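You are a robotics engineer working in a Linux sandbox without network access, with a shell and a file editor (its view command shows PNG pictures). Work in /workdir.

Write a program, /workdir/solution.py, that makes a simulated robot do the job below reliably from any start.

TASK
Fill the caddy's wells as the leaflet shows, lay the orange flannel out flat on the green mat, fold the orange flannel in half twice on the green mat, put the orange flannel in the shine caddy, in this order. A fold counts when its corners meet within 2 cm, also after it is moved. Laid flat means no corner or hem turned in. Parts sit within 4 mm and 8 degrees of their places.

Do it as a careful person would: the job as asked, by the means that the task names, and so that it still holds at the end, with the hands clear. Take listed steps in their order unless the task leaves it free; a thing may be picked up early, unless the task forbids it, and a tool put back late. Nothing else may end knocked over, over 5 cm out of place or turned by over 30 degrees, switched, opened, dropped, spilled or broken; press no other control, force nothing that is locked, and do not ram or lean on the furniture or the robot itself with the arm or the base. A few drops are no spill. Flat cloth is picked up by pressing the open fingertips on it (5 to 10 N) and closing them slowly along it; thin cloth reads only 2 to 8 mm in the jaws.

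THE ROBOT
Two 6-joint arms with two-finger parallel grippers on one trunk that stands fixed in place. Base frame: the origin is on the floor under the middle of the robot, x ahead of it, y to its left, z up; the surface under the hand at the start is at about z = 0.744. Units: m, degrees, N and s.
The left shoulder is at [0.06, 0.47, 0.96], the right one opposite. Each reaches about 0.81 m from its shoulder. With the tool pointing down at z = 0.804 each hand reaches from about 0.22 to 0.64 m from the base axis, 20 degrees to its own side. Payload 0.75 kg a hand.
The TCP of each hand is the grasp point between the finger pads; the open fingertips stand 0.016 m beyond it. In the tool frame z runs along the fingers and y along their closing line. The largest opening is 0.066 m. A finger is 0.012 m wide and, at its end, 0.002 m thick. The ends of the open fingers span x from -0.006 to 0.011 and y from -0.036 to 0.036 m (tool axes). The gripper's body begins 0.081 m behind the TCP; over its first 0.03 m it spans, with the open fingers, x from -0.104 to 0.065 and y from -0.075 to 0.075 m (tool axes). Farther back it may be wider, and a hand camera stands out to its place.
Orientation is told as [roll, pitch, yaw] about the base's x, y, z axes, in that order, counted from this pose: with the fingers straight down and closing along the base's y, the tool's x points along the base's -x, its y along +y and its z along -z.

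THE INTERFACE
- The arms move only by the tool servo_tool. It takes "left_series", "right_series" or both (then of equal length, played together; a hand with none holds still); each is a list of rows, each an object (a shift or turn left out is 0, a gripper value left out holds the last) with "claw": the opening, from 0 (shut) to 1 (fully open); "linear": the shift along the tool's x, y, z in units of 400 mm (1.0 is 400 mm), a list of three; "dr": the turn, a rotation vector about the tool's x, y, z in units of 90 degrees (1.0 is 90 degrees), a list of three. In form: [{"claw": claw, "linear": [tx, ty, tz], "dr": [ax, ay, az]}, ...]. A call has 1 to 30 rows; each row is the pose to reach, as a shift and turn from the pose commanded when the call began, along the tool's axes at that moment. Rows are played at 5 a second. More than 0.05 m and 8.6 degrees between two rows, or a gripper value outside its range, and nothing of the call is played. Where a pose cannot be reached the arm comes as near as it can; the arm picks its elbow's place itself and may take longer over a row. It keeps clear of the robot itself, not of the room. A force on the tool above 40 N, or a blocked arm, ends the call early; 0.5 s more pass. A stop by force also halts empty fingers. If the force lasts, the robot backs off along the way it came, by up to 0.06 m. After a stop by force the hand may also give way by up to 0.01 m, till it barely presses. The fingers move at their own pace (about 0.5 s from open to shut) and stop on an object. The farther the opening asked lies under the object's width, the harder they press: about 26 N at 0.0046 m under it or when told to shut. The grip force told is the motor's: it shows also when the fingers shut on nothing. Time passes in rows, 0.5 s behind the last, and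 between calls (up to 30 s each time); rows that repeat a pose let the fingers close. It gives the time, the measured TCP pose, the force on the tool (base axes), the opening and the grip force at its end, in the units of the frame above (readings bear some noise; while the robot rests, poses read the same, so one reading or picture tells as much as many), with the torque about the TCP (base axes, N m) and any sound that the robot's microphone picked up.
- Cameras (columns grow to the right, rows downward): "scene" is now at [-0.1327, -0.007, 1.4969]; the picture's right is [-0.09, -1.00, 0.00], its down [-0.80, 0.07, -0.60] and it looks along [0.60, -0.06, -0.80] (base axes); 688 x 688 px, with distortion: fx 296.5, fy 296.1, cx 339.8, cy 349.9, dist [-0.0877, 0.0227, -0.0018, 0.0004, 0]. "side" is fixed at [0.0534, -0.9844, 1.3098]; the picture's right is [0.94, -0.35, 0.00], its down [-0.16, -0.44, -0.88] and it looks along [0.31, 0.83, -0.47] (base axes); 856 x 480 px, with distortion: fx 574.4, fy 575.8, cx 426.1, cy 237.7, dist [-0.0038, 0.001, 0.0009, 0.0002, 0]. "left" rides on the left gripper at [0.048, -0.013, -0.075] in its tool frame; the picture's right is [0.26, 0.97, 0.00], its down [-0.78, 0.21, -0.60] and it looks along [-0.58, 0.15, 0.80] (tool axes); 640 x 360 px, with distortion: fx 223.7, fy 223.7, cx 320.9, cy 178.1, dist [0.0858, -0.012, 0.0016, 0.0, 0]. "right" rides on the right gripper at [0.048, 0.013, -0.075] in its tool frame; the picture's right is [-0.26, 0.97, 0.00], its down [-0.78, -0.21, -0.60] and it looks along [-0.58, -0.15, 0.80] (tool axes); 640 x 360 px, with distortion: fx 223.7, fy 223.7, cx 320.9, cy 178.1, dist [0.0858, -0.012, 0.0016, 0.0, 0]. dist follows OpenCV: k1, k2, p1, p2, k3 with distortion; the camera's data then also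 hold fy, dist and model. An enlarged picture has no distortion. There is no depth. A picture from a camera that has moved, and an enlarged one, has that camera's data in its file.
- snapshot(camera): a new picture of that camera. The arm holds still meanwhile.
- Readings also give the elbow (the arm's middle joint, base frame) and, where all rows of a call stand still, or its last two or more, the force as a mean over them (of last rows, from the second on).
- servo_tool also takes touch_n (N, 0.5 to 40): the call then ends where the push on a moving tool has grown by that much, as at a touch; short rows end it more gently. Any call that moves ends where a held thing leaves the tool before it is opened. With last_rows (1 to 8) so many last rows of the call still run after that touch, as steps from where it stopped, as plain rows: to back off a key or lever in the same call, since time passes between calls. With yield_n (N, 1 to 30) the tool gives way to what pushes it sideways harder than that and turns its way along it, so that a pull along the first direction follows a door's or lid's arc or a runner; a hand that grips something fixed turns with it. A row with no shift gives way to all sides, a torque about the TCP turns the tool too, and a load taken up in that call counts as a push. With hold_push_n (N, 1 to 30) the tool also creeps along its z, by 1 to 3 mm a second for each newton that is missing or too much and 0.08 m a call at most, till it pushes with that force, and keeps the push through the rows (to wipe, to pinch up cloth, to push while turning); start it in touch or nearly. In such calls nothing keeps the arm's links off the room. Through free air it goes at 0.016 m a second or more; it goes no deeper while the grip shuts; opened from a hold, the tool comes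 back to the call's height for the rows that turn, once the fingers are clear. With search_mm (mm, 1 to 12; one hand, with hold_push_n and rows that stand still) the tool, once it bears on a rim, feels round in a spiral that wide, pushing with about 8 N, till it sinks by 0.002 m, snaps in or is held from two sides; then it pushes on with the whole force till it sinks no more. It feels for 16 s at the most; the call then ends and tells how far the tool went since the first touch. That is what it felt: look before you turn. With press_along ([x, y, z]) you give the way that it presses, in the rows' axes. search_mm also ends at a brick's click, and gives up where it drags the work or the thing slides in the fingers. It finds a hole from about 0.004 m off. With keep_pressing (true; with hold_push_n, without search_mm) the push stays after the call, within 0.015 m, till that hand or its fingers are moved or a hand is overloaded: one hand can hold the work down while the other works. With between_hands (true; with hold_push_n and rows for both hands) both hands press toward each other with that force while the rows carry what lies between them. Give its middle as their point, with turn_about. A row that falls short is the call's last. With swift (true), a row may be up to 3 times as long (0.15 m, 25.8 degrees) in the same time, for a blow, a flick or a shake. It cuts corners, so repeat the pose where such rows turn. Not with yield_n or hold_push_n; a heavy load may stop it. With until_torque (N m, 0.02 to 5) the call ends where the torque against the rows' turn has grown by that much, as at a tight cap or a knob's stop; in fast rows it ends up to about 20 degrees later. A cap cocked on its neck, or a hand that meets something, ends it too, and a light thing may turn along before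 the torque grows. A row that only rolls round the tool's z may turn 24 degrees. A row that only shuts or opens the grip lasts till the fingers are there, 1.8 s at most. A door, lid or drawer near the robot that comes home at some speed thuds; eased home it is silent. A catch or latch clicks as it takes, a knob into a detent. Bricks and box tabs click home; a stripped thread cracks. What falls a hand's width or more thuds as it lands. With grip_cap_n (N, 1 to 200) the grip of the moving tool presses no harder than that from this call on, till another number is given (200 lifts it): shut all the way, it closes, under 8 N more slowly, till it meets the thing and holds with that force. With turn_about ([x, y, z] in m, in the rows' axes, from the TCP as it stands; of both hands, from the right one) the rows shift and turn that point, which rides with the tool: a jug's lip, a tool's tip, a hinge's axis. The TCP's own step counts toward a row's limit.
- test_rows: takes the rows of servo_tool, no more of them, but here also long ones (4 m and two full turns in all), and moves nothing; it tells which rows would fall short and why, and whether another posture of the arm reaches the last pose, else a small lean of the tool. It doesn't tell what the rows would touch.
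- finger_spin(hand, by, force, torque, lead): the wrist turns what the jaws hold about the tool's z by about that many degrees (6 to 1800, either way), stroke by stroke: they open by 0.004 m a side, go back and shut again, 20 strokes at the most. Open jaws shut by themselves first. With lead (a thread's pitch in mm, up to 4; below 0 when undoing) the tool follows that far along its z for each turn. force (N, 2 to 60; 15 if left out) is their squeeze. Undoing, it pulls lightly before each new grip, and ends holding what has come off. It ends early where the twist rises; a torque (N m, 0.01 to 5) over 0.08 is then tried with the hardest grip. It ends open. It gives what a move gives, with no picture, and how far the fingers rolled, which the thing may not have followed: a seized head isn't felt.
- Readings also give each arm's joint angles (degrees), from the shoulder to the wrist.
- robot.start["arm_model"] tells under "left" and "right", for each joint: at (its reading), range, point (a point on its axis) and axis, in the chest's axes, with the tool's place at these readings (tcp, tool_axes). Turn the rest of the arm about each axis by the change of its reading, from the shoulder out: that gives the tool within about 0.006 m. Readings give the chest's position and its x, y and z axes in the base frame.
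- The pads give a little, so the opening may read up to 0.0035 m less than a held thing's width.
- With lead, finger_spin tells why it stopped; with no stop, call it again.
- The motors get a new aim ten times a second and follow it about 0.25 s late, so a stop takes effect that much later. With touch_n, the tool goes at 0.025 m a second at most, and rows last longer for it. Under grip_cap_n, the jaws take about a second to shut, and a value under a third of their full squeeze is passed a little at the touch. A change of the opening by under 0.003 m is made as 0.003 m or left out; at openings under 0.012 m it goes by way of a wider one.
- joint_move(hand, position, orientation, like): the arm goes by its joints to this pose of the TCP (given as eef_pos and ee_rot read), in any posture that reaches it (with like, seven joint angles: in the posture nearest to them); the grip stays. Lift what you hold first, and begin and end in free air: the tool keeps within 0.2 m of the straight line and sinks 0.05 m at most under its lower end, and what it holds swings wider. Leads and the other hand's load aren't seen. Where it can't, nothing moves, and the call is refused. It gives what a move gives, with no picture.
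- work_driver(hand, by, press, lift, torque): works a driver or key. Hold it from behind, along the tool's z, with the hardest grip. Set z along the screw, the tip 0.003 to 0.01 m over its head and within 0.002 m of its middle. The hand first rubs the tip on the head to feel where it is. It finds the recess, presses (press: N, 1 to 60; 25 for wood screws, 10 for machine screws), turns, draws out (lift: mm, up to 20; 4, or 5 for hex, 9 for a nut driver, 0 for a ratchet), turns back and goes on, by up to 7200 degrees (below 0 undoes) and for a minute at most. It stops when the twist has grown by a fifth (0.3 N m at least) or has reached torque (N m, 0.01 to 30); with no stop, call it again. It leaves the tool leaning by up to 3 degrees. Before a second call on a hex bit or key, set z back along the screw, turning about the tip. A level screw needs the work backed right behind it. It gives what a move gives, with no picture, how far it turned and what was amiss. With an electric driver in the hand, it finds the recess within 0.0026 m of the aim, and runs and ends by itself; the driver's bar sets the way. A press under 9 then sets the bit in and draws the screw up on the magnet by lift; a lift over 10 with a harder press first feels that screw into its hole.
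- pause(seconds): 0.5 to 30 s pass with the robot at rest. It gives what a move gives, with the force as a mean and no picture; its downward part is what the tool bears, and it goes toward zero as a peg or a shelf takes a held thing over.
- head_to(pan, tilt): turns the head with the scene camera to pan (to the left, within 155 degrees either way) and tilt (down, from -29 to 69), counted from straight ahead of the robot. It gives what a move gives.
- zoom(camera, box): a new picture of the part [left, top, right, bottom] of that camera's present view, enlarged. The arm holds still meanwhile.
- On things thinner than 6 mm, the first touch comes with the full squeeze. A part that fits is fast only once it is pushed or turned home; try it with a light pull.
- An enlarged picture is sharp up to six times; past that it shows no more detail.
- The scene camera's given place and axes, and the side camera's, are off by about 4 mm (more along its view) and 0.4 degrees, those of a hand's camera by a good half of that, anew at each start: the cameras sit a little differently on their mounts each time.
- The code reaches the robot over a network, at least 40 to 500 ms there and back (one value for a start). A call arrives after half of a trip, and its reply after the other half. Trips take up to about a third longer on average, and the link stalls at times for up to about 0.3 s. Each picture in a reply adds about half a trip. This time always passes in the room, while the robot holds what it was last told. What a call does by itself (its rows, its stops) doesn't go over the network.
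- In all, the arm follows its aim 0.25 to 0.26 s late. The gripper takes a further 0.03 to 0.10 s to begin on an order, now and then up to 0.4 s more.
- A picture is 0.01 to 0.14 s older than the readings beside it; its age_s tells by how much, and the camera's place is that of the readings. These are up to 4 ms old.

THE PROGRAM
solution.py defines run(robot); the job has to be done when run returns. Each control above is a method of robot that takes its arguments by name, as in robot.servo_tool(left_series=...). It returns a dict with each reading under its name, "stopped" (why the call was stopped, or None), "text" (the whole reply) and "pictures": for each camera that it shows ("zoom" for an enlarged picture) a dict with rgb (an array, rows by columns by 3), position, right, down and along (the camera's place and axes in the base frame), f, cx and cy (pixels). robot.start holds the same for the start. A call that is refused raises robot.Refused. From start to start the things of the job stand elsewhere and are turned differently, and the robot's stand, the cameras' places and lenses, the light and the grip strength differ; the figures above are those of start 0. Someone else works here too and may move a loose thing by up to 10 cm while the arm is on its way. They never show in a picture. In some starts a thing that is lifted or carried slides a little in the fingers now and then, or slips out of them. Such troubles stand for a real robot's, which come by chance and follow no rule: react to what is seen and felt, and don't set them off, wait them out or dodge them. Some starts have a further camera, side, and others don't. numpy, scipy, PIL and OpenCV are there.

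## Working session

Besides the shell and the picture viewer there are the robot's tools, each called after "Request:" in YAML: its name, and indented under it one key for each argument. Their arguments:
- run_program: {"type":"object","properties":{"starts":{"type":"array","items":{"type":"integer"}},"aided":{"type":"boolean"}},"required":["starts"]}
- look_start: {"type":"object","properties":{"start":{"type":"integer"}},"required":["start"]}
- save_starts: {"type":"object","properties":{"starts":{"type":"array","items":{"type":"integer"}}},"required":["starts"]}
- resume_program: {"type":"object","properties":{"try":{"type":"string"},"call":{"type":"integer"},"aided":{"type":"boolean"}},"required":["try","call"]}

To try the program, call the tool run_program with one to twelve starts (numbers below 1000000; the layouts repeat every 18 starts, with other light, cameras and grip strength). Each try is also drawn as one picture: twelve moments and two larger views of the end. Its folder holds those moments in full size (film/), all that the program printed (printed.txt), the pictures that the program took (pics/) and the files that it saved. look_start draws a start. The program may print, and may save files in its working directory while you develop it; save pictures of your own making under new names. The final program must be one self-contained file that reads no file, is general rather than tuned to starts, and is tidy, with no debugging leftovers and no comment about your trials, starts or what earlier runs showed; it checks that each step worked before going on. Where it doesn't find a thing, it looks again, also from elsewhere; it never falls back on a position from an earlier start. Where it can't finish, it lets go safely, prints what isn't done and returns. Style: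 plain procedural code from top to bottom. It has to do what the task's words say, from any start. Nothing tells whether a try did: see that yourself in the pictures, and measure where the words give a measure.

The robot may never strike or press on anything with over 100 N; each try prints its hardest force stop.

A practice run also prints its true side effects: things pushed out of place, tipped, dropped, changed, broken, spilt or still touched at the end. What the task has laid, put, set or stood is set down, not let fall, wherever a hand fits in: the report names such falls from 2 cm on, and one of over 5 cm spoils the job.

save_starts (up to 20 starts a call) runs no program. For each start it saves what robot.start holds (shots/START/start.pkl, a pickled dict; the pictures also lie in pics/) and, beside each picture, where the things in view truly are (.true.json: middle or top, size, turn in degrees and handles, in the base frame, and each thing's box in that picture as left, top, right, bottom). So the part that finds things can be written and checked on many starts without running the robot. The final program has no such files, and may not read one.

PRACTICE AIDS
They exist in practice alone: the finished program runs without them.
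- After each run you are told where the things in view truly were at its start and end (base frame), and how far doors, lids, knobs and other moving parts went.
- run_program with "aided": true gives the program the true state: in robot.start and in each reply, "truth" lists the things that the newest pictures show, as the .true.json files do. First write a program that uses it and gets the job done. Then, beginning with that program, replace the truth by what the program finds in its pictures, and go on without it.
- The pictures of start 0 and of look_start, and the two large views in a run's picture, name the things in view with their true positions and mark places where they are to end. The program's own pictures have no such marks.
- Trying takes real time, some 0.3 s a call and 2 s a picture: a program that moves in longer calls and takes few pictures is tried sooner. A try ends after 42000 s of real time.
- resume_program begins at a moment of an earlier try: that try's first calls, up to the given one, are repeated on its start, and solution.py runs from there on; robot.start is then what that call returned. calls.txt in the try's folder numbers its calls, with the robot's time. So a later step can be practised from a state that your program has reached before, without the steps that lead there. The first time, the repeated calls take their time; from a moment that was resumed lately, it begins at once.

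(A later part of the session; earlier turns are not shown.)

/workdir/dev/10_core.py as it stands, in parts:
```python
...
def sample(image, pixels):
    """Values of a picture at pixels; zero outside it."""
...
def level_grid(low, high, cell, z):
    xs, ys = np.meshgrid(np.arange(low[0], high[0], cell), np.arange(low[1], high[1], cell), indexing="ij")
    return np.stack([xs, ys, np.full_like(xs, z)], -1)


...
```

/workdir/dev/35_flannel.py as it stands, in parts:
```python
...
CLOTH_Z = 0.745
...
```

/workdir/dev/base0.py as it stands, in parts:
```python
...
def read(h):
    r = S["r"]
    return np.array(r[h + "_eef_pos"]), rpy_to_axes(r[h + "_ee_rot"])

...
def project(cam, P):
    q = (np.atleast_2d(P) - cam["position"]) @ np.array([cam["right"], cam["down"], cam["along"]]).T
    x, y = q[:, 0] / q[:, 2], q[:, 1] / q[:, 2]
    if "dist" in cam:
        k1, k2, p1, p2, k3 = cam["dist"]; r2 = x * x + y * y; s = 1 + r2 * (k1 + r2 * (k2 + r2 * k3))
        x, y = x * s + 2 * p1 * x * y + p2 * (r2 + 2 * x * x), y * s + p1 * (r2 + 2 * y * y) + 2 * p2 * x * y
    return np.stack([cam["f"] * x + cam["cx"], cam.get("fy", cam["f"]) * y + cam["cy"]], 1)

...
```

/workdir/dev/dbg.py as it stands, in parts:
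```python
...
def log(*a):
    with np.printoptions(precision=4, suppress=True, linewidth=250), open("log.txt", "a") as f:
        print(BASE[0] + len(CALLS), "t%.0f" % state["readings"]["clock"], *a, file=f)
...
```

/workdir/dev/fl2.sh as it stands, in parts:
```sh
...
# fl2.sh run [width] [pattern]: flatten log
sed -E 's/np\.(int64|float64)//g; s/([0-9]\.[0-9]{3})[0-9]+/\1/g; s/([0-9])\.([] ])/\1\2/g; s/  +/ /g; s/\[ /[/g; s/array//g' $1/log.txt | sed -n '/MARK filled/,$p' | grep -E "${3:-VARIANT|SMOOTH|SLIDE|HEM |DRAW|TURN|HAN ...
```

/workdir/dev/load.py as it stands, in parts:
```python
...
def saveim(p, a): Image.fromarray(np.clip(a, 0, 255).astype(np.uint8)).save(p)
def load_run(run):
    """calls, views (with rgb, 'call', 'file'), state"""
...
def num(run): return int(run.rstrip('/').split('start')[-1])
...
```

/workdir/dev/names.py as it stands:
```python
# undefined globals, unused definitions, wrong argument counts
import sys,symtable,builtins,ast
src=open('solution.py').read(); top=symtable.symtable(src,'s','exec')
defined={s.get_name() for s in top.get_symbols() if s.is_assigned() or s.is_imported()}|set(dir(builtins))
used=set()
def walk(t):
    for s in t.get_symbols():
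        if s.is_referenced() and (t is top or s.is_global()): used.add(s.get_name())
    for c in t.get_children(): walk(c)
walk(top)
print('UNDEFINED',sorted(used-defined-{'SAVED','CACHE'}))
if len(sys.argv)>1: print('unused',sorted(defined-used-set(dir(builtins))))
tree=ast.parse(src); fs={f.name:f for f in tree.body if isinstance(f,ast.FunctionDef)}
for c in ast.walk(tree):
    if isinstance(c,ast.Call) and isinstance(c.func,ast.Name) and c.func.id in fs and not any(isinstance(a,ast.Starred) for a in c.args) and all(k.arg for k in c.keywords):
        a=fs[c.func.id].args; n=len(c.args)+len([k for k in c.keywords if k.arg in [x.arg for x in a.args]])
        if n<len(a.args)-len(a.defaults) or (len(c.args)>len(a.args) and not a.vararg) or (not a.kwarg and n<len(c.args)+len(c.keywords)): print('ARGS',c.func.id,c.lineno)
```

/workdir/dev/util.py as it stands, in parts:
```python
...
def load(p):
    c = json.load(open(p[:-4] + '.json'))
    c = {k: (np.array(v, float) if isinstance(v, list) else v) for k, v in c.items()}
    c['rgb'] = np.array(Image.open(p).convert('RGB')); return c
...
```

```bash
cd /workdir && cat dev/45_hems.py dev/47_iron.py dev/50_flatten.py; cat dev/build.sh
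```

```text
# ---------------------------------------------------------------- holding the flannel by a hem

HEM = 0.03  # how much of a hem is gathered into the jaws
HEM_WIDTH = 0.04
SIDE_GAP = 0.018  # how far from its ends both hands pinch a hem
HANGING = 0.24  # how far the flannel hangs down from them
FACE_TO_FACE, BACK_TO_BACK = 14, -18  # the pitch of the hands. Back to back, they come much nearer to each other
# Reach and rise of the hands as the free hem meets the mat. It has to brush the mat first, or it tucks under.
BRUSH = ((-0.087, 0.042), (-0.087, 0.022), (-0.04, 0.009), (0.008, -0.004), (0.053, -0.036), (0.097, -0.077), (0.14, -0.108),
         (0.18, -0.132))


def line_of(left, right):
    """The middle, bearing and length of the line from a point on the right to one on the left."""
    return (left + right) / 2, bearing(left - right), np.linalg.norm((left - right)[:2])


def hem_spot(hem, index):
    """A point of a hem, and the way into the flannel from there."""
    near = hem[max(index - 14, 0):index + 15]
    return near.mean(0), np.cross(UP, level(near[-1] - near[0]))


def hem_grip(hand, spot, toward, pitch, roll=0.0, depth=HEM - HEM_WIDTH / 2):
    """A pose with the jaws across a hem, their middle so deep inside a spot, or None. With a roll, the outer finger bears.

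    The fingers lean along the hem toward a point. With a pitch below zero, the hand has its back to that point."""
    point, inward = spot
    inside, along = point + depth * inward, np.cross(inward, UP)
    if np.all(np.abs(to_frame(state["caddy"], inside)[:2]) < CADDY_HALF + 0.025):
        return None
    facing = bearing(along if (along @ (toward - point) > 0) == (pitch >= 0) else -along)
    return pressing(hand, inside, facing, pitch, roll * inward)


def hem_grips(spots, least=FACE_TO_FACE, **options):
    """Poses of both hands at two spots of a hem, or None if they have no room there."""
    for pitch in least + np.sign(least) * np.array([0, 8, 16]):
        poses = {hand: hem_grip(hand, spots[hand], spots[other(hand)][0], pitch, **options) for hand in HANDS}
        if None in poses.values():
            break
        if apart(poses):
            return poses
    return None


def come_over(poses):
    """Brings leaning hands over their poses from the side of their wrists, so that they keep clear of each other."""
    approach({hand: shifted(pose, -0.06 * at_height(pose[1][:, 2], 0.0)) for hand, pose in poses.items()})


def pinch_hem(poses, spots):
    """Gathers a hem against the fingers that stand on the cloth. False, with the hands clear, if one stays empty."""
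    come_over(poses)
    if pinch(poses, {hand: (HEM_WIDTH / 2 + 0.001) * spots[hand][1] for hand in poses}, HEM_WIDTH):
        log("HEM", ["%.4f" % thickness(hand) for hand in poses])
        return True
    let_go(poses)
    return False


def hem_poses(points, yaw, pitch):
    """Poses of the hands that hold a hem at two points, with their jaws along a bearing."""
    return side_by_side({hand: (point, yaw - SIDE[hand] * np.sign(pitch) * math.pi / 2,
                                -SIDE[hand] * abs(pitch) * heading(yaw + math.pi / 2)) for hand, point in zip(HANDS, points)})


def hem_hold(place, reach, height, hold):
    """Poses of the hands at a height over the mat and so far beyond a place. The hold is their span and their pitch."""
    return hem_poses(from_frame(place, [[reach, SIDE[hand] * hold[0] / 2, MAT_Z + height] for hand in HANDS]), place[2], hold[1])


def follow_both(path, step):
    follow({hand: [poses[hand] for poses in path] for hand in HANDS}, step=step)


def carry_hem(place, stages, hold, step):
    """Takes the hem in both hands through stages, each a reach beyond a place and a height."""
    follow_both([hem_hold(place, reach, height, hold) for reach, height in stages], step)


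def brush_stages(place, length):
    """The stages that land a hem, this far below the hands, at a place. They keep clear of the robot's stand."""
    reaches, rises = np.transpose(BRUSH)
    lacking = np.maximum(PLATFORM_X + 0.025 - place[0] - reaches[:3], 0)
    return np.c_[reaches + np.r_[lacking, lacking[2] * np.array([0.6, 0.4, 0.2, 0.0, 0.0])], length + rises]


def lift_by_hem(poses, spots, hold, place):
    """Both hands pinch a hem, peel the flannel off and carry it to a place. False if they missed."""
    if not pinch_hem(poses, spots):
        return False
    middle, across, _ = line_of(held_point("left"), held_point("right"))
    peeled = np.r_[(middle + 0.04 * (spots["left"][1] + spots["right"][1]))[:2], across - math.pi / 2]
    reach, height = brush_stages(place, HANGING)[0]
    way = np.r_[from_frame(place, [reach, 0.0, 0.0])[:2] - peeled[:2], wrapped(place[2] - peeled[2])]
    path = [hem_hold(peeled, 0.0, 0.18, hold)] + [hem_hold(peeled + share * way, 0.0, height, hold) for share in np.linspace(0, 1, 5)]
    follow_both(path, 0.025)
    return holding(HANDS)


def land_hem(place, hold, lowerings):
    """Lands the free hem of the hanging flannel at a place, and again from other heights till it lies spread there.

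    Gives the frame at the middle of that hem, or None if it isn't spread, and the frame that the hands went along."""
    region = corners_of(np.r_[from_frame(place, [0.03, 0, 0])[:2], place[2]], (0.1, FLANNEL / 2 + 0.05), CLOTH_Z)
    track, free, miss = place, None, np.zeros(3)
    for count, (lower, change) in enumerate(zip(lowerings, np.diff(lowerings, prepend=0.0))):
        track = np.r_[from_frame(track, [change, 0.0, 0.0] - miss)[:2], place[2]]
        stages = brush_stages(track, HANGING - lower)
        if count:
            carry_hem(track, [(0.09, stages[0, 1])], hold, 0.03)
        carry_hem(track, stages[:2], hold, 0.025)
        peek(HANDS, "hang")
        carry_hem(track, stages[2:], hold, 0.06)
        flannel = map_flannel(scene_zoom(region), region.min(0), region.max(0))
        VIEWS[-1][1]["tag"] = "look free"; cloth("free")
        if flannel is None or not holding(HANDS):
            return None, track
        left, right, flaw = near_hem(flannel, place[2])
        log("FREE", np.ravel([to_frame(place, c)[:2] for c in (left, right)]), "flaw %.3f" % flaw)
        middle, across, _ = line_of(left, right)
        free = np.r_[middle[:2], across - math.pi / 2] if flaw < SPREAD else None
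        miss = to_frame(place, middle) * (flaw < SPREAD, flaw < 2 * SPREAD, 0.0)
        if free is not None and miss[0] > -0.017 and abs(miss[1]) < 0.012:
            break
    return free, track


def leaflet_room(start):
    """How far the hands may reach beyond a frame, short of the leaflet."""
    return MAT_HALF - 0.012 - to_frame(state["mat"], np.r_[start[:2], 0.0])[0]


def sweep_hem(start, reach, end, hold, height):
    """Lets the hem go, so far beyond a frame, and sweeps its gathered flap over with the nearer fingers."""
    set_jaws({hand: 0.022 for hand in HANDS}, 3)
    end = min(end, leaflet_room(start))
    carry_hem(start, [((reach + end) / 2, 0.015), (end, height)], hold, 0.008)
    peek(HANDS, "swept")
    go(goals(HANDS), 0.045 * UP, step=0.02)


def lay_out(start, hold):
    """Lays the rest of the flannel down beyond its landed hem."""
    reach = min(FLANNEL - HEM, leaflet_room(start))
    carry_hem(start, [(reach - 0.02, 0.06), (reach, 0.018)], hold, 0.02)
    sweep_hem(start, reach, reach + 0.048, hold, 0.01)


def near_spots(flannel, gaps):
    """The spots for both hands, these gaps from the ends of the near hem. Where it is raised, its stripe tells its place."""
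    left, right, _ = near_hem(flannel, flannel["frame"][2])
    along, dents = level(right - left), dent_depths(flannel, left, right)
    depths = np.minimum(np.median([dents[3:15], dents[-15:-3]], 1), stripe_depths(flannel, left, right)[::2] - FIRST_STRIPE + 0.005)
    ends = [end + SIDE[hand] * gap * along + max(depth, -0.025) * np.cross(UP, along)
            for hand, end, gap, depth in zip(HANDS, (left, right), gaps, depths)]
    return {hand: (end, np.cross(UP, level(ends[1] - ends[0]))) for hand, end in zip(HANDS, ends)}


# ---------------------------------------------------------------- smoothing hems

STROKE = {"roll": -2.5, "depth": FULL_OPENING / 2}  # the inner finger bears, and the outer one ends on the spot


def stroke(poses, inward):
    """One finger of each hand holds the cloth down while the other strokes it outward, till the jaws stand open at their pose."""
    firsts = {hand: shifted(pose, FULL_OPENING / 2 * inward) for hand, pose in poses.items()}
    come_over(firsts)
    go(firsts, 0.03 * UP, step=0.02, jaws=0.0)
    press(firsts, 6.0)
    slide_jaws({hand: -FULL_OPENING / 2 * inward for hand in poses}, FULL_OPENING)
    peek(poses, "swept")
    rise(poses, 0.035 * UP)


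def grips_at(point, inward, **options):
    """Each hand that reaches a spot of a hem, with its pose and the way along its jaws, the best first."""
    for slant, hand in itertools.product(np.radians([0, 20, -20, 40, -40]), nearer_first(point)):
        way = heading(bearing(inward) + slant)
        pose = hem_grip(hand, (point, way), point + outward(hand, point), 0, **options)
        if pose is not None and is_free(hand, *shifted(pose, options["depth"] * way), 0.0):
            yield hand, pose, way


def stroke_spot(point, inward):
    """One hand strokes the cloth out toward a point. False if no hand reaches it."""
    for hand, pose, way in grips_at(point, inward, **STROKE):
        log("STROKE", hand, point, "%.0f" % math.degrees(bearing(way)))
        park([other(hand)])
        stroke({hand: pose}, way)
        return True
    return False


def crimp(point, inward):
    """One hand comes down on a raised hem from behind, pinches a low ridge there and opens it, so that the hem stays down."""
    for hand, pose, way in itertools.islice(grips_at(point, inward, depth=0.023), 1):
        log("CRIMP", hand, point, "%.0f %.0f" % (math.degrees(bearing(inward)), math.degrees(bearing(way))), np.degrees(attitude(pose[1])[1]).round())
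        park([other(hand)])
        come_over({hand: shifted(pose, 0.02 * way)})
        go({hand: pose}, 0.02 * way + 0.028 * UP, step=0.02, jaws=0.038)
        settle([hand], 0.0015, 1)
        press({hand: pose}, 8.0)
        set_jaws({hand: 0.022}, 6)
        peek([hand], "ridge")
        set_jaws({hand: 0.044}, 8)
        rise([hand], 0.06 * UP)


def far_spots(left, right):
    """The spots for both hands at the very ends of a far hem."""
    along = level(right - left)
    return {hand: (end + SIDE[hand] * 0.013 * along, np.cross(along, UP)) for hand, end in zip(HANDS, (left, right))}


def stroke_hem(left, right, pitch):
    """Strokes out both ends of the far hem, with both hands at once where they have room."""
    spots = far_spots(left, right)
    poses = hem_grips(spots, pitch, **STROKE)
    log("IRON", left, right, bool(poses))
    if poses:
        stroke(poses, spots["left"][1])
    else:
        for spot in spots.values():
            stroke_spot(*spot)


# ---------------------------------------------------------------- laying the flannel flat

def work_place():
    """The frame on the mat where the flannel is to lie: as near the middle between the arms as the mat allows."""
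    wanted = to_frame(state["mat"], [0.425, 0.0, 0.0]) * (0.55, 1.0, 1.0)
    return np.r_[from_frame(state["mat"], np.clip(wanted, (-0.038, -0.038, 0.0), (0.042, 0.038, 0.0)))[:2], state["mat"][2]]


def landing():
    """The frame at the middle of the flannel's near hem, when it lies at that place."""
    return np.r_[from_frame(work_place(), [-FLANNEL / 2, 0.0, 0.0])[:2], state["mat"][2]]


def lane():
    """The frame at which both hands take a hem best, clear of the caddy and of the bench's edge."""
    return np.array([landing()[0], max(landing()[1], 0.0), state["mat"][2]])


def is_open(flannel):
    """Whether the flannel lies in one layer, with nothing turned in but perhaps some hems or corners."""
    flaws = flaws_of(flannel)
    log("OPEN? %.0f" % (1000 * flannel["clearness"]), ["%.0f" % (1000 * flaw[0]) for flaw in flaws])
    return flannel["area"] > 0.82 * FLANNEL ** 2 and flannel["clearness"] > 0.0078 and all(flaw[0] < 0.07 for flaw in flaws)


def is_flat(flannel):
    return is_open(flannel) and flannel["area"] > 0.98 * FLANNEL ** 2 and all(flaw[0] < 0.005 for flaw in flaws_of(flannel))


def overhang(corners):
    return np.abs(to_frame(state["mat"], corners)[:, :2]).max() - MAT_HALF


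def is_in_place(flannel):
    """Whether the open flannel lies at its place, or so near it that both hands can work on its far and its near hem."""
    square = flannel["square"]
    off = np.abs(square - corners_of(work_place(), (FLANNEL / 2, FLANNEL / 2), CLOTH_Z)).max()
    return off < 0.008 or (off < 0.03 and overhang(square) < 0.002 and hem_grips(far_spots(*square[::3]), **STROKE)
                           and hem_grips(near_spots(flannel, (SIDE_GAP, SIDE_GAP))))


def trail(hand):
    """Lifts the held flannel till it hangs free and trails it to the left, between the arms."""
    point, end = held_point(hand), np.array([lane()[0] + 0.06, 0.18 + lane()[1] if hand == "left" else 0.15, 0.0])
    start, facing = at_height([end[0], max(end[1] - 0.45, state["mat"][1] - 0.15)], 0.0), -SIDE[hand] * math.pi / 2
    rolls = [wrapped(angle - bearing(outward(hand, place))) for angle, place in ((facing_of(hand), point), (facing, start))]
    path = []
    for share, z in ((0.0, 0.86), (0.1, 1.0), (0.3, 1.12), (0.6, 1.13), (1.0, 1.11)):
        place = at_height(point + share * (start - point), z)
        path.append(carrying(hand, place, bearing(outward(hand, place)) + rolls[0] + share * (rolls[1] - rolls[0])))
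    follow({hand: path}, step=0.04)
    follow({hand: [carrying(hand, at_height(start + share * (end - start), MAT_Z + height), facing)
                   for share, height in ((0.3, 0.3), (0.58, 0.23), (0.82, 0.11), (0.93, 0.035), (1.0, 0.012))]}, step=0.03)


def release():
    """Lays down whatever the hands hold and clears them away."""
    held = [hand for hand in HANDS if 0.001 < opening(hand) < 0.015]
    if len(held) == 1 and held_point(held[0])[2] > MAT_Z + 0.06:
        park([other(held[0])])
        trail(held[0])
    if held:
        let_go(held)
    park(HANDS)


def hang_out(flannel):
    """One hand lifts the flannel by a place as far from its middle as it can reach, and trails it between the arms."""
    depths = cv2.distanceTransform(flannel["mask"].astype(np.uint8), cv2.DIST_L2, 3) * CELL
    points = flannel["grid"][::6, ::6][depths[::6, ::6] > 0.015]
    for point in points[np.argsort(-np.linalg.norm(points - flannel["middle"], axis=1))]:
        hand, in_caddy = "left" if point[1] > 0 else "right", to_frame(state["caddy"], point)
        if np.all(np.abs(in_caddy - TRAY_MIDDLE)[:2] < 0.07) or np.any(np.abs(in_caddy[:2]) > CADDY_HALF + 0.03):
            pose = pressing(hand, point, bearing(outward(hand, point)))
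            if pose is not None:
                log("HANG OUT", hand, point)
                approach({hand: pose})
                if pinch({hand: pose}, {hand: np.zeros(3)}, HEM_WIDTH):
                    trail(hand)
                return
    raise Trouble("the flannel is out of reach")


def draw(hem):
    """One hand pinches a hem toward its leading end and pulls it to the lane. False if no hand can do that."""
    side = "left" if hem[len(hem) // 2][1] > lane()[1] else "right"
    target = at_height([max(lane()[0] + 0.025, 0.33), lane()[1] - SIDE[side] * 0.04], MAT_Z + 0.03)
    for share, hand in itertools.product((0.22, 0.12, 0.0, -0.15), (side, other(side))):
        point, inward = spot = hem_spot(hem, round(len(hem) * (0.5 + SIDE[side] * share)))
        if np.linalg.norm((target - point)[:2]) < 0.05 or level(target - point) @ inward > 0.4:
            continue
        pose = hem_grip(hand, spot, point + SIDE[hand] * np.cross(inward, UP), 0)
        if pose is not None:
            log("DRAW", hand, point, "%.0f" % math.degrees(bearing(inward)), target)
            if pinch_hem({hand: pose}, {hand: spot}):
                facing = lane()[2] - SIDE[hand] * math.pi / 2 - SIDE[side] * 0.17
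                follow({hand: [carrying(hand, at_height(point + 0.1 * (target - point), target[2]), facing_of(hand)),
                               carrying(hand, target, facing), carrying(hand, target - 0.014 * UP, facing)]}, step=0.02)
                go(goals([hand]), -HEM_WIDTH / 2 * heading(lane()[2]), step=0.005, jaws=HEM_WIDTH)
                go(goals([hand]), 0.06 * UP, step=0.02)
            return True
    return False


def turned_in(flannel, hem):
    """The width of a strip that is turned in along the side at the start of a hem and at its end, of a nearly open flannel."""
    first, last = (np.linalg.norm(flannel["box"] - end, axis=1).argmin() for end in (hem[0], hem[-1]))
    amiss = np.median(np.abs(flannel["tucks"][[first - 1, last]]), 1)
    lacking = FLANNEL - np.linalg.norm(flannel["box"][first] - flannel["box"][last])
    return lacking * (amiss == amiss.max()) * (0.015 < lacking < 0.045 and flannel["area"] > 0.8 * FLANNEL ** 2)


def turn_over(flannel, hem):
    """Both hands lift the flannel by the ends of a hem and lay it down away from the robot. False if they have no room."""
    strips = turned_in(flannel, hem)
    gaps = np.round((SIDE_GAP + strips[:, None] + [0.0, 0.015, 0.03]) / CELL).astype(int)
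    for (first, last), hands in itertools.product(sorted(itertools.product(*gaps), key=sum), (HANDS, HANDS[::-1])):
        spots = dict(zip(hands, (hem_spot(hem, first), hem_spot(hem, len(hem) - 1 - last))))
        poses = hem_grips(spots) if spots["left"][0][1] > spots["right"][0][1] - 0.05 else None
        if poses is not None:
            course = np.r_[hem[first:len(hem) - last:25], [hem[-1 - last]]]
            hold = min(np.linalg.norm(np.diff(course, axis=0), axis=1).sum(), FLANNEL - 2 * SIDE_GAP), FACE_TO_FACE
            place = landing() if len(hem) * CELL > 0.8 * FLANNEL else lane()
            log("TURN", hands[0], first, last, len(hem), np.ravel([spots[h][0][:2] for h in hands]), "span %.3f" % hold[0])
            if lift_by_hem(poses, spots, hold, place):
                free, track = land_hem(place, hold, (0.0, 0.012))
                lay_out(track if free is None else np.r_[free[0], track[1:]], hold)
            return True
    return False


def open_out(flannel):
    """Turns the flannel over by a likely hem, or draws a much likelier one within reach. False if neither can be done."""
    moves = [(weight * score, weight, hem) for score, hem in find_hems(flannel)[:4] for weight in (1.0, 0.4)]
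    return any(turn_over(flannel, hem) if weight == 1.0 else draw(hem)
               for _, weight, hem in sorted(moves, key=lambda move: -move[0]))


def stroke_out(flannel, stroked):
    """Strokes out the worst flaw, but none near a place where that was in vain: there the cloth is tucked under.

    Adds it to those that were stroked. False if none is left."""
    flaws = flaws_of(flannel)
    vain = [flaw for flaw in flaws for lacking, place, _ in stroked
            if np.linalg.norm(flaw[1] - place) < 0.03 and flaw[0] > lacking - 0.006]
    for lacking, place, way in flaws:
        if not any(np.linalg.norm(place - near) < 0.1 or way @ along > 0.9 for _, near, along in vain):
            stroked.append((lacking, place, way))
            short = max(2 * lacking - 0.042, 0.0)
            if stroke_spot(place + (0.006 - short) * way, -way):
                if short == 0:
                    crimp(place + 0.006 * way, -way)
                return True
    return False


def skew_of(flannel):
    """By how much the diagonal from the far left corner is too short. It is best a little the longer one:

    its corners go round the outside of the second fold."""
    square = flannel["square"]
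    return np.linalg.norm(square[1] - square[3]) + 0.006 - np.linalg.norm(square[0] - square[2])


def square_up(flannel, more):
    """One hand holds down a far corner while the other stretches the short diagonal from there. False if they can't reach."""
    square, skew = flannel["square"], skew_of(flannel)
    starts = square.mean(0) + 0.76 * (square[int(skew < 0)::2] - square.mean(0))
    is_near = starts[:, :1] == starts[:, 0].min()
    log("STRETCH %.0f" % (1000 * skew))
    return drag(starts, starts + is_near * (0.38 * abs(skew) + more) * level(starts[is_near[:, 0]][0] - square.mean(0)))


def smooth_out(flannel):
    """Puts the open flannel in its place, strokes out what is turned in on top, irons the hem that was held and pulls it square.

    Gives its map."""
    stroked, slides, stretches, ironed = [], 0, 0, False
    while is_open(flannel) and len(stroked) < 10:
        if not is_in_place(flannel) and slides < 2 and slide_flannel(flannel, work_place()):
            slides += 1
        elif not ironed and all(flaw[0] < 0.025 for flaw in flaws_of(flannel)):
            stroke_hem(*flannel["square"][::3], FACE_TO_FACE)
            ironed = True
        elif not stroke_out(flannel, stroked):
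            stretches += 1
            if not (is_flat(flannel) and abs(skew_of(flannel)) > 0.008 and stretches < 4 and square_up(flannel, 0.004 * stretches)):
                break
        park(HANDS)
        flannel = seen("look round smooth")[0]
    log("SKEW %.0f" % (1000 * skew_of(flannel)))
    return flannel


def lay_flat():
    """Works on the flannel until it lies flat on the mat, and gives its map."""
    best, idle = 0.0, 0
    for count in range(STYLE["rounds"]):
        flannel = smooth_out(seen("look round%d" % count)[0])
        if is_flat(flannel) and overhang(flannel["square"]) < 0.01:
            return flannel
        idle = 0 if flannel["area"] > min(1.05 * best, 0.8 * FLANNEL ** 2) else idle + 1
        best = max(best, flannel["area"])
        if idle == 4 or not open_out(flannel):
            best = 0.0
            hang_out(flannel)
        release()
    raise Trouble("the flannel would not lie flat")
#!/bin/bash
# build.sh exp.py -> dev build with logging; build.sh -> final
cd /workdir
if [ -n "$1" ]; then cat dev/[1-8][0-9]_*.py dev/dbg.py "$@" > solution.py; else cat dev/[1-9][0-9]_*.py > solution.py; fi
python3 -m py_compile solution.py && wc -l solution.py; date
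python3 dev/names.py
```

```bash
cd /workdir && for r in runs/112_start*; do echo $r; grep "CLOTH look \(first\|stroked\|ironed\|drawn\|second\|turned\|crimped\|stow\)\|DOUBLED\|STOWED" $r/log.txt | sed 's/ N .*//; s/CLOTH look//; s/^[0-9]* t[0-9]*//' ; done
```

```text
runs/112_start1
  first_fold A 0.551 S [276. 142. 280. 144.] G [2. 2. 2. 1.]
  stroked fold A 0.552 S [274. 143. 280. 145.] G [2. 2. 3. 0.]
  ironed fold A 0.550 S [278. 143. 277. 142.] G [3. 1. 1. 0.]
 DOUBLED [0.073 0.073 0.072]
  drawn fold A 0.537 S [138. 280. 139. 280.] G [3. 1. 1. 3.]
  second_fold A 0.267 S [140. 139. 141. 136.] G [3. 3. 1. 6.]
  stroked fold A 0.274 S [140. 143. 141. 138.] G [3. 2. 0. 4.]
  turned fold A 0.270 S [138. 135. 139. 143.] G [1. 1. 3. 1.]
  crimped fold A 0.270 S [138. 136. 138. 142.] G [0. 0. 4. 0.]
  stow A 0.260 S [138. 131. 132. 155.] G [ 1.  3.  9. 20.]
 STOWED False
runs/112_start12
  first_fold A 0.522 S [287. 120. 277. 148.] G [2. 2. 7. 9.]
  stroked fold A 0.543 S [285. 134. 275. 148.] G [12.  3.  8.  2.]
  ironed fold A 0.542 S [290. 135. 274. 145.] G [13.  2.  7.  2.]
 DOUBLED [0.065 0.069 0.074]
  drawn fold A 0.530 S [137. 283. 138. 279.] G [1. 8. 7. 5.]
  second_fold A 0.266 S [140. 138. 138. 135.] G [2. 1. 1. 3.]
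  stroked fold A 0.272 S [140. 142. 136. 141.] G [6. 0. 2. 4.]
  turned fold A 0.274 S [142. 135. 140. 143.] G [0. 2. 4. 1.]
  crimped fold A 0.274 S [142. 134. 139. 144.] G [1. 1. 4. 1.]
  stow A 0.259 S [134. 138. 136. 141.] G [2. 7. 9. 3.]
 STOWED True
runs/112_start14
  first_fold A 0.531 S [277. 143. 278. 138.] G [7. 9. 6. 3.]
  stroked fold A 0.544 S [273. 144. 280. 141.] G [ 1. 10.  5.  0.]
  ironed fold A 0.544 S [273. 143. 277. 142.] G [0. 7. 4. 1.]
 DOUBLED [0.073 0.072 0.074]
  drawn fold A 0.528 S [136. 279. 139. 276.] G [3. 2. 4. 1.]
  second_fold A 0.281 S [150. 144. 140. 137.] G [ 4.  1.  0. 13.]
  stroked fold A 0.281 S [150. 144. 140. 137.] G [ 4.  1.  1. 13.]
  turned fold A 0.274 S [139. 150. 138. 134.] G [8. 9. 1. 1.]
  crimped fold A 0.279 S [139. 151. 141. 135.] G [10.  4.  2.  1.]
  stow A 0.264 S [130. 141. 142. 141.] G [2. 6. 4. 8.]
 STOWED True
runs/112_start20
  first_fold A 0.547 S [279. 143. 279. 140.] G [2. 3. 4. 1.]
  stroked fold A 0.545 S [276. 142. 278. 142.] G [1. 3. 5. 1.]
  ironed fold A 0.544 S [277. 142. 276. 141.] G [2. 2. 4. 2.]
 DOUBLED [0.074 0.072 0.073]
  drawn fold A 0.534 S [139. 277. 138. 281.] G [3. 4. 2. 2.]
  second_fold A 0.283 S [148. 145. 143. 139.] G [ 3.  4.  1. 17.]
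  stroked fold A 0.287 S [154. 145. 142. 137.] G [ 7.  3.  0. 16.]
  turned fold A 0.288 S [141. 151. 147. 138.] G [8. 8. 2. 2.]
  crimped fold A 0.289 S [141. 154. 147. 136.] G [10.  9.  2.  2.]
  stow A 0.263 S [131. 145. 141. 141.] G [ 3. 11. 11.  4.]
 STOWED True
runs/112_start22
  first_fold A 0.539 S [274. 143. 281. 139.] G [4. 9. 3. 1.]
  stroked fold A 0.542 S [271. 143. 279. 141.] G [1. 8. 5. 2.]
  ironed fold A 0.544 S [276. 141. 276. 143.] G [2. 5. 5. 1.]
 DOUBLED [0.074 0.072 0.073]
  drawn fold A 0.536 S [137. 279. 137. 283.] G [1. 0. 3. 2.]
  second_fold A 0.266 S [145. 132. 140. 138.] G [ 5.  1.  0. 13.]
  stroked fold A 0.271 S [145. 137. 139. 137.] G [2. 1. 1. 8.]
  turned fold A 0.266 S [137. 140. 137. 138.] G [5. 4. 3. 0.]
  crimped fold A 0.266 S [138. 141. 135. 138.] G [5. 4. 3. 0.]
  stow A 0.247 S [136. 126. 134. 144.] G [2. 7. 8. 5.]
 STOWED True
runs/112_start24
  first_fold A 0.547 S [279. 141. 278. 142.] G [2. 0. 1. 4.]
  stroked fold A 0.543 S [272. 142. 279. 143.] G [1. 2. 2. 0.]
  ironed fold A 0.544 S [273. 142. 280. 142.] G [1. 1. 2. 2.]
 DOUBLED [0.072 0.07  0.073]
  drawn fold A 0.537 S [138. 282. 137. 284.] G [3. 8. 0. 2.]
  second_fold A 0.279 S [144. 139. 141. 145.] G [ 3.  2.  1. 11.]
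  stroked fold A 0.282 S [145. 143. 138. 145.] G [3. 1. 1. 5.]
  turned fold A 0.279 S [144. 137. 138. 146.] G [5. 0. 4. 1.]
  crimped fold A 0.282 S [143. 136. 141. 149.] G [4. 1. 5. 1.]
  stow A 0.270 S [139. 142. 145. 134.] G [5. 9. 1. 3.]
 STOWED True
runs/112_start3
  first_fold A 0.534 S [279. 137. 279. 144.] G [ 5.  5. 11.  4.]
  stroked fold A 0.547 S [274. 139. 279. 150.] G [ 0.  7. 14.  1.]
  ironed fold A 0.547 S [276. 142. 276. 146.] G [ 0.  9. 10.  1.]
 DOUBLED [0.073 0.072 0.074]
  drawn fold A 0.531 S [138. 279. 139. 278.] G [ 1. 10.  5.  3.]
  second_fold A 0.273 S [144. 144. 140. 134.] G [4. 2. 1. 8.]
  stroked fold A 0.273 S [142. 147. 140. 133.] G [5. 3. 0. 8.]
  turned fold A 0.273 S [138. 140. 142. 139.] G [6. 3. 5. 0.]
  crimped fold A 0.276 S [139. 144. 143. 137.] G [7. 3. 4. 0.]
  stow A 0.259 S [137. 133. 139. 145.] G [ 0.  7.  9. 15.]
 STOWED True
runs/112_start31
  first_fold A 0.521 S [284. 136. 279. 134.] G [11.  1.  1.  4.]
  stroked fold A 0.522 S [282. 138. 280. 133.] G [11.  3.  1.  1.]
  ironed fold A 0.522 S [285. 137. 275. 133.] G [12.  1.  1.  0.]
 DOUBLED [0.067 0.065 0.064]
  drawn fold A 0.539 S [136. 283. 140. 285.] G [1. 9. 6. 0.]
  second_fold A 0.268 S [145. 134. 141. 135.] G [1. 2. 1. 8.]
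  stroked fold A 0.268 S [145. 135. 139. 137.] G [ 0.  2.  0. 11.]
  turned fold A 0.275 S [137. 146. 141. 137.] G [5. 7. 4. 1.]
  crimped fold A 0.278 S [139. 149. 139. 137.] G [8. 5. 4. 1.]
  stow A 0.256 S [131. 134. 142. 142.] G [ 1.  3.  8. 10.]
 STOWED True
runs/112_start35
  first_fold A 0.522 S [277. 136. 278. 136.] G [3. 1. 2. 7.]
  stroked fold A 0.524 S [273. 138. 280. 136.] G [3. 2. 4. 5.]
  ironed fold A 0.520 S [275. 138. 278. 134.] G [3. 1. 3. 5.]
 DOUBLED [0.068 0.066 0.068]
  drawn fold A 0.528 S [139. 278. 132. 284.] G [5. 6. 4. 3.]
  second_fold A 0.282 S [149. 147. 140. 136.] G [7. 6. 2. 6.]
  stroked fold A 0.281 S [148. 149. 141. 132.] G [6. 6. 2. 4.]
  turned fold A 0.288 S [144. 152. 143. 141.] G [12.  7.  8.  2.]
  crimped fold A 0.292 S [145. 154. 143. 142.] G [14.  7.  8.  2.]
  stow A 0.262 S [138. 140. 140. 137.] G [ 2. 10. 13.  6.]
 STOWED True
runs/112_start5
  first_fold A 0.543 S [278. 138. 280. 143.] G [2. 4. 1. 3.]
  stroked fold A 0.542 S [274. 140. 278. 143.] G [2. 3. 3. 2.]
  ironed fold A 0.541 S [277. 140. 277. 142.] G [2. 1. 1. 5.]
 DOUBLED [0.071 0.07  0.071]
  drawn fold A 0.533 S [138. 279. 138. 282.] G [ 3. 10.  2.  1.]
  second_fold A 0.274 S [145. 143. 141. 138.] G [10.  2.  1.  8.]
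  stroked fold A 0.276 S [146. 142. 140. 139.] G [9. 1. 1. 5.]
  turned fold A 0.274 S [140. 137. 137. 146.] G [2. 5. 3. 1.]
  crimped fold A 0.276 S [139. 137. 139. 146.] G [1. 3. 4. 1.]
  stow A 0.275 S [137. 144. 138. 144.] G [2. 4. 2. 6.]
 STOWED True
runs/112_start7
  first_fold A 0.542 S [278. 143. 281. 140.] G [ 2.  4.  4. 10.]
  stroked fold A 0.551 S [276. 141. 280. 148.] G [1. 3. 5. 6.]
  ironed fold A 0.553 S [279. 141. 277. 146.] G [2. 3. 2. 4.]
 DOUBLED [0.078 0.077 0.078]
  drawn fold A 0.535 S [136. 284. 138. 281.] G [2. 3. 1. 1.]
  second_fold A 0.268 S [140. 136. 140. 142.] G [ 4.  2.  1. 17.]
  stroked fold A 0.268 S [138. 138. 139. 142.] G [ 4.  2.  1. 11.]
  turned fold A 0.273 S [137. 135. 145. 145.] G [6. 4. 5. 2.]
  crimped fold A 0.274 S [136. 137. 145. 145.] G [6. 4. 4. 2.]
  stow A 0.271 S [133. 152. 141. 141.] G [10. 13. 11.  3.]
 STOWED True
runs/112_start9
  first_fold A 0.535 S [279. 132. 278. 147.] G [9. 3. 9. 2.]
  stroked fold A 0.536 S [275. 131. 279. 150.] G [ 8.  2. 10.  1.]
  ironed fold A 0.539 S [281. 132. 278. 149.] G [10.  3.  8.  1.]
 DOUBLED [0.065 0.069 0.075]
  drawn fold A 0.525 S [140. 281. 133. 275.] G [3. 8. 4. 4.]
  second_fold A 0.274 S [149. 140. 137. 137.] G [ 7.  1.  1. 12.]
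  stroked fold A 0.273 S [149. 139. 135. 137.] G [ 5.  0.  1. 10.]
  turned fold A 0.278 S [141. 147. 141. 136.] G [5. 6. 4. 1.]
  crimped fold A 0.277 S [141. 146. 141. 135.] G [6. 5. 4. 1.]
  stow A 0.264 S [133. 155. 136. 133.] G [ 1. 12.  4. 11.]
 STOWED True
```

```bash
cd /workdir && cat dev/t90.py dev/load.py && python3 dev/t90.py "stow" 0 0.6 runs/112_start*
```

```text
# rectified views: t90.py tags(comma) which(0 first fold,1 second) scale runs...
exec(open('dev/load.py').read())
tags=sys.argv[1].split(','); which=int(sys.argv[2]); cell=float(sys.argv[3])/1000; cols=[]
for run in sys.argv[4:]:
    calls,views,st=load_run(run)
    vs=[v for v in views if v.get('tag','').startswith('look')]
    cut=[i for i,v in enumerate(vs) if 'drawn' in v['tag']]
    if not cut: continue
    vs=vs[cut[0]:] if which else vs[:cut[0]]
    ims=[]; mid=None
    for t in tags:
        v=[v for v in vs if v['tag'][5:].startswith(t)][-1]
        c=np.array(v['truth']['orange flannel']['own_corners'])+np.r_[st['mat'][:2]-v['truth']['green mat']['top'][:2],0]
        if mid is None: mid=np.array([c[:,0].max(),c[:,1].max()-.07 if which else c[:,1].mean()])
        w=.1 if which else .16
        g=level_grid(mid-[.17,w],mid+[.04,w],cell,CLOTH_Z)[:int(.21/cell)-1,:int(2*w/cell)-1]
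        im=np.ascontiguousarray(sample(v['rgb'],project(v,g))[::-1,::-1])
        for p in c:
            q=(g[-1,-1]-p)/cell; cv2.circle(im,(int(q[1]),int(q[0])),2,(0,255,255),-1)
        cv2.putText(im,'%d %s'%(num(run),t),(2,10),0,.4,(255,255,0),1,cv2.LINE_AA); ims.append(im)
    cols.append(np.vstack(ims))
n=min(len(cols),int(1800/cols[0].shape[1])); cols+=[cols[0]*0]*(-len(cols)%n)
saveim('pics/m.png',np.vstack([np.hstack(cols[i:i+n]) for i in range(0,len(cols),n)]))
import glob, pickle, json, os, sys
for _f in sorted(glob.glob('/workdir/dev/[1-8][0-9]_*.py')): exec(compile(open(_f).read(), _f, 'exec'))
from PIL import Image
np.set_printoptions(precision=4, suppress=True, linewidth=220)
def saveim(p, a): Image.fromarray(np.clip(a, 0, 255).astype(np.uint8)).save(p)
def load_run(run):
    """calls, views (with rgb, 'call', 'file'), state"""
    calls, views, st = pickle.load(open(run + '/log.pkl', 'rb'))
    fs = [f for f in sorted(glob.glob(run + '/pics/*.png'), key=lambda f: int(os.path.basename(f).split('_')[0])) if not os.path.basename(f).startswith('000')]
    out = []; fs = fs[len(fs) - len(views):]
    for (k, v), f in zip(views, fs):
        v = dict(v); v['rgb'] = np.array(Image.open(f).convert('RGB')); v['call'] = k; v['file'] = f; v.pop('colours', None); out.append(v)
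    assert len(fs) == len(views), (len(fs), len(views))
    return calls, out, st
def truth_of(start):
    return {t['name']: t for t in json.load(open(f'/workdir/shots/{start % 18}/pics/000_scene.true.json'))['things']}
def num(run): return int(run.rstrip('/').split('start')[-1])
def tool_view(v):
    return placed(v, v['mount'][0], v['mount'][1])
def replay_aims(calls):
    """commanded pose per hand after each call (valid while no stops)"""
    aim={}; out=[]
    for name,args,rep in calls:
        if name=='joint_move':
            aim[args['hand']]=(np.array(args['position']),Rotation.from_euler('xyz',args['orientation'],degrees=True).as_matrix()@FINGERS_DOWN)
        if name=='servo_tool':
            for h in HANDS:
                if h+'_series' in args and h in aim:
                    r=args[h+'_series'][-1]; p,R=aim[h]
                    aim[h]=(p+R@np.array(r.get('linear',[0,0,0]))*.4, R@turn(np.array(r.get('dr',[0,0,0]))*math.pi/2))
                    if rep['stopped'] or 'hold_push_n' in args: aim.pop(h)
        out.append(dict(aim))
    return out
def rep_pose(rep,h):
    return np.array(rep[h+'_eef_pos']),Rotation.from_euler('xyz',rep[h+'_ee_rot'],degrees=True).as_matrix()@FINGERS_DOWN
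def jac(h,q):
    p,R=pose_of(h,q); J=np.zeros((6,6))
    for i in range(6):
        p2,R2=pose_of(h,q+np.eye(6)[i]*1e-5); J[:3,i]=(p2-p)/1e-5; J[3:,i]=turn_between(R,R2)/1e-5
    return JTraceback (most recent call last):
  File "/workdir/dev/t90.py", line 12, in <module>
    v=[v for v in vs if v['tag'][5:].startswith(t)][-1]
      ~~~~~~~~~~~~~~~~~~~~~~~~~~~~~~~~~~~~~~~~~~~~~^^^^
IndexError: list index out of range
```

```bash
cd /workdir && cat > dev/t100.py <<'EOF'
# rectified packet views: t100.py tags(comma) mm_per_px half_size runs...
exec(open('dev/load.py').read())
tags=sys.argv[1].split(','); cell=float(sys.argv[2])/1000; w=float(sys.argv[3]); cols=[]
for run in sys.argv[4:]:
    calls,views,st=load_run(run)
    vs=[v for v in views if v.get('tag','').startswith('look')]
    ims=[]
    for t in tags:
        v=[v for v in vs if v['tag'][5:].startswith(t)]
        n=int(2*w/cell)-1
        if not v: ims.append(np.zeros((n,n,3),np.uint8)); continue
        v=v[-1]; T=v['truth']['orange flannel']; off=np.r_[st['mat'][:2]-v['truth']['green mat']['top'][:2],0]
        c=np.array(T['own_corners'])+off; mid=(np.array(T['middle'])+off)[:2] if w>.07 else c.mean(0)[:2]
        g=level_grid(mid-w,mid+w,cell,CLOTH_Z+.004)[:n,:n]
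        im=np.ascontiguousarray(sample(v['rgb'],project(v,g))[::-1,::-1])
        for p in c:
            p=p+(p-v['position'])*(p[2]-CLOTH_Z-.004)/(v['position'][2]-p[2])
            q=(g[-1,-1]-p)/cell; cv2.circle(im,(int(q[1]),int(q[0])),1,(0,255,255),-1)
        cv2.putText(im,'%d %s'%(num(run),t),(2,10),0,.4,(255,255,0),1,cv2.LINE_AA); ims.append(im)
    cols.append(np.vstack(ims))
n=min(len(cols),int(1800/cols[0].shape[1])); cols+=[cols[0]*0]*(-len(cols)%n)
saveim('pics/m.png',np.vstack([np.hstack(cols[i:i+n]) for i in range(0,len(cols),n)]))
EOF
python3 dev/t100.py crimped,stow 0.7 0.1 runs/112_start*
```

```text
Traceback (most recent call last):
  File "/workdir/dev/t100.py", line 13, in <module>
    c=np.array(T['own_corners'])+off; mid=(np.array(T['middle'])+off)[:2] if w>.07 else c.mean(0)[:2]
                                                    ~^^^^^^^^^^
KeyError: 'middle'
```

View /workdir/pics/m.png

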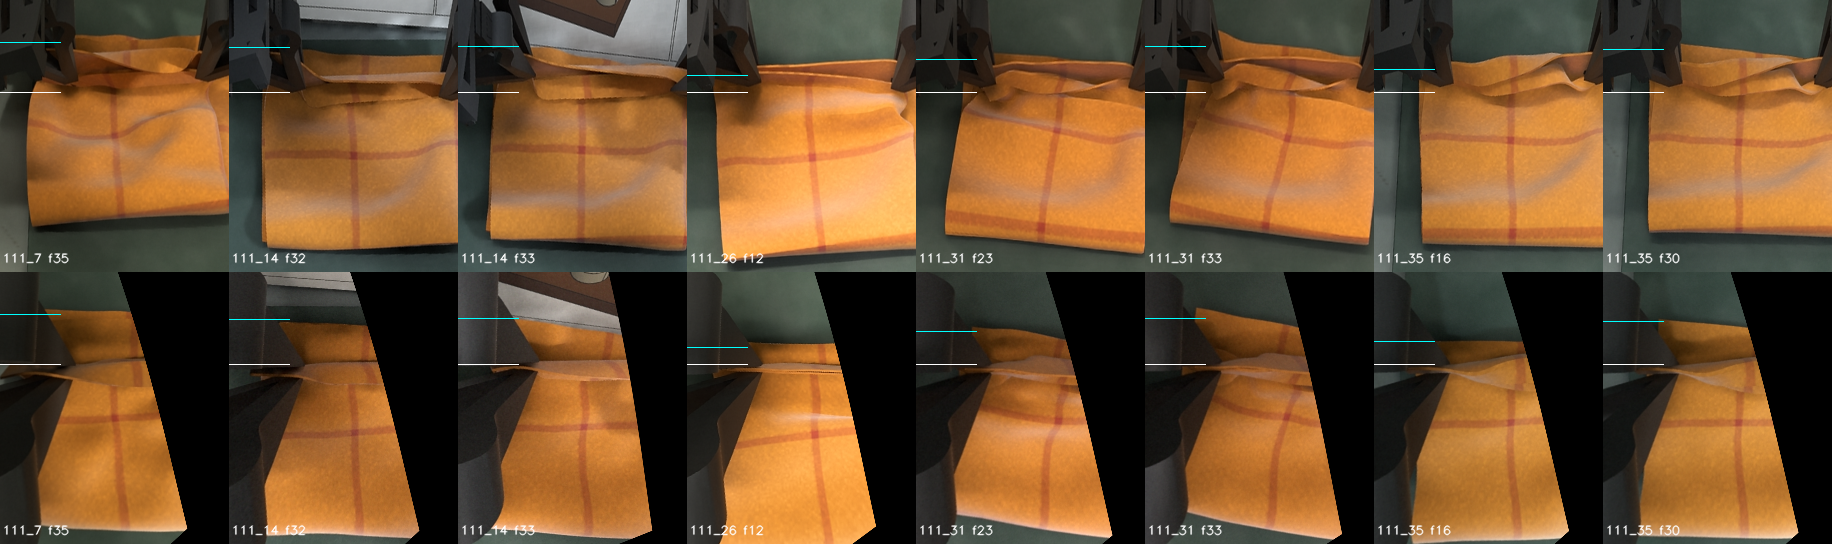

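```bash
cd /workdir && python3 - <<'EOF'
import pickle
c,v,s=pickle.load(open('runs/112_start1/log.pkl','rb'))
print(v[-1][1]['truth']['orange flannel'])
EOF
```

```text
{'name': 'orange flannel', 'centre': [0.533, -0.468, 0.751], 'corners': [[0.438, -0.482, 0.752], [0.537, -0.549, 0.762], [0.624, -0.463, 0.761], [0.526, -0.376, 0.75]], 'top_z': 0.775, 'own_corners': [[0.521, -0.381, 0.759], [0.527, -0.376, 0.753], [0.526, -0.376, 0.75], [0.517, -0.381, 0.761]], 'lies_open': 0.25}
```

```bash
cd /workdir && sed -i "s/T\['middle'\]/T['centre']/" dev/t100.py && python3 dev/t100.py crimped,stow 0.75 0.11 runs/112_start*
```

```text
(no output)
```

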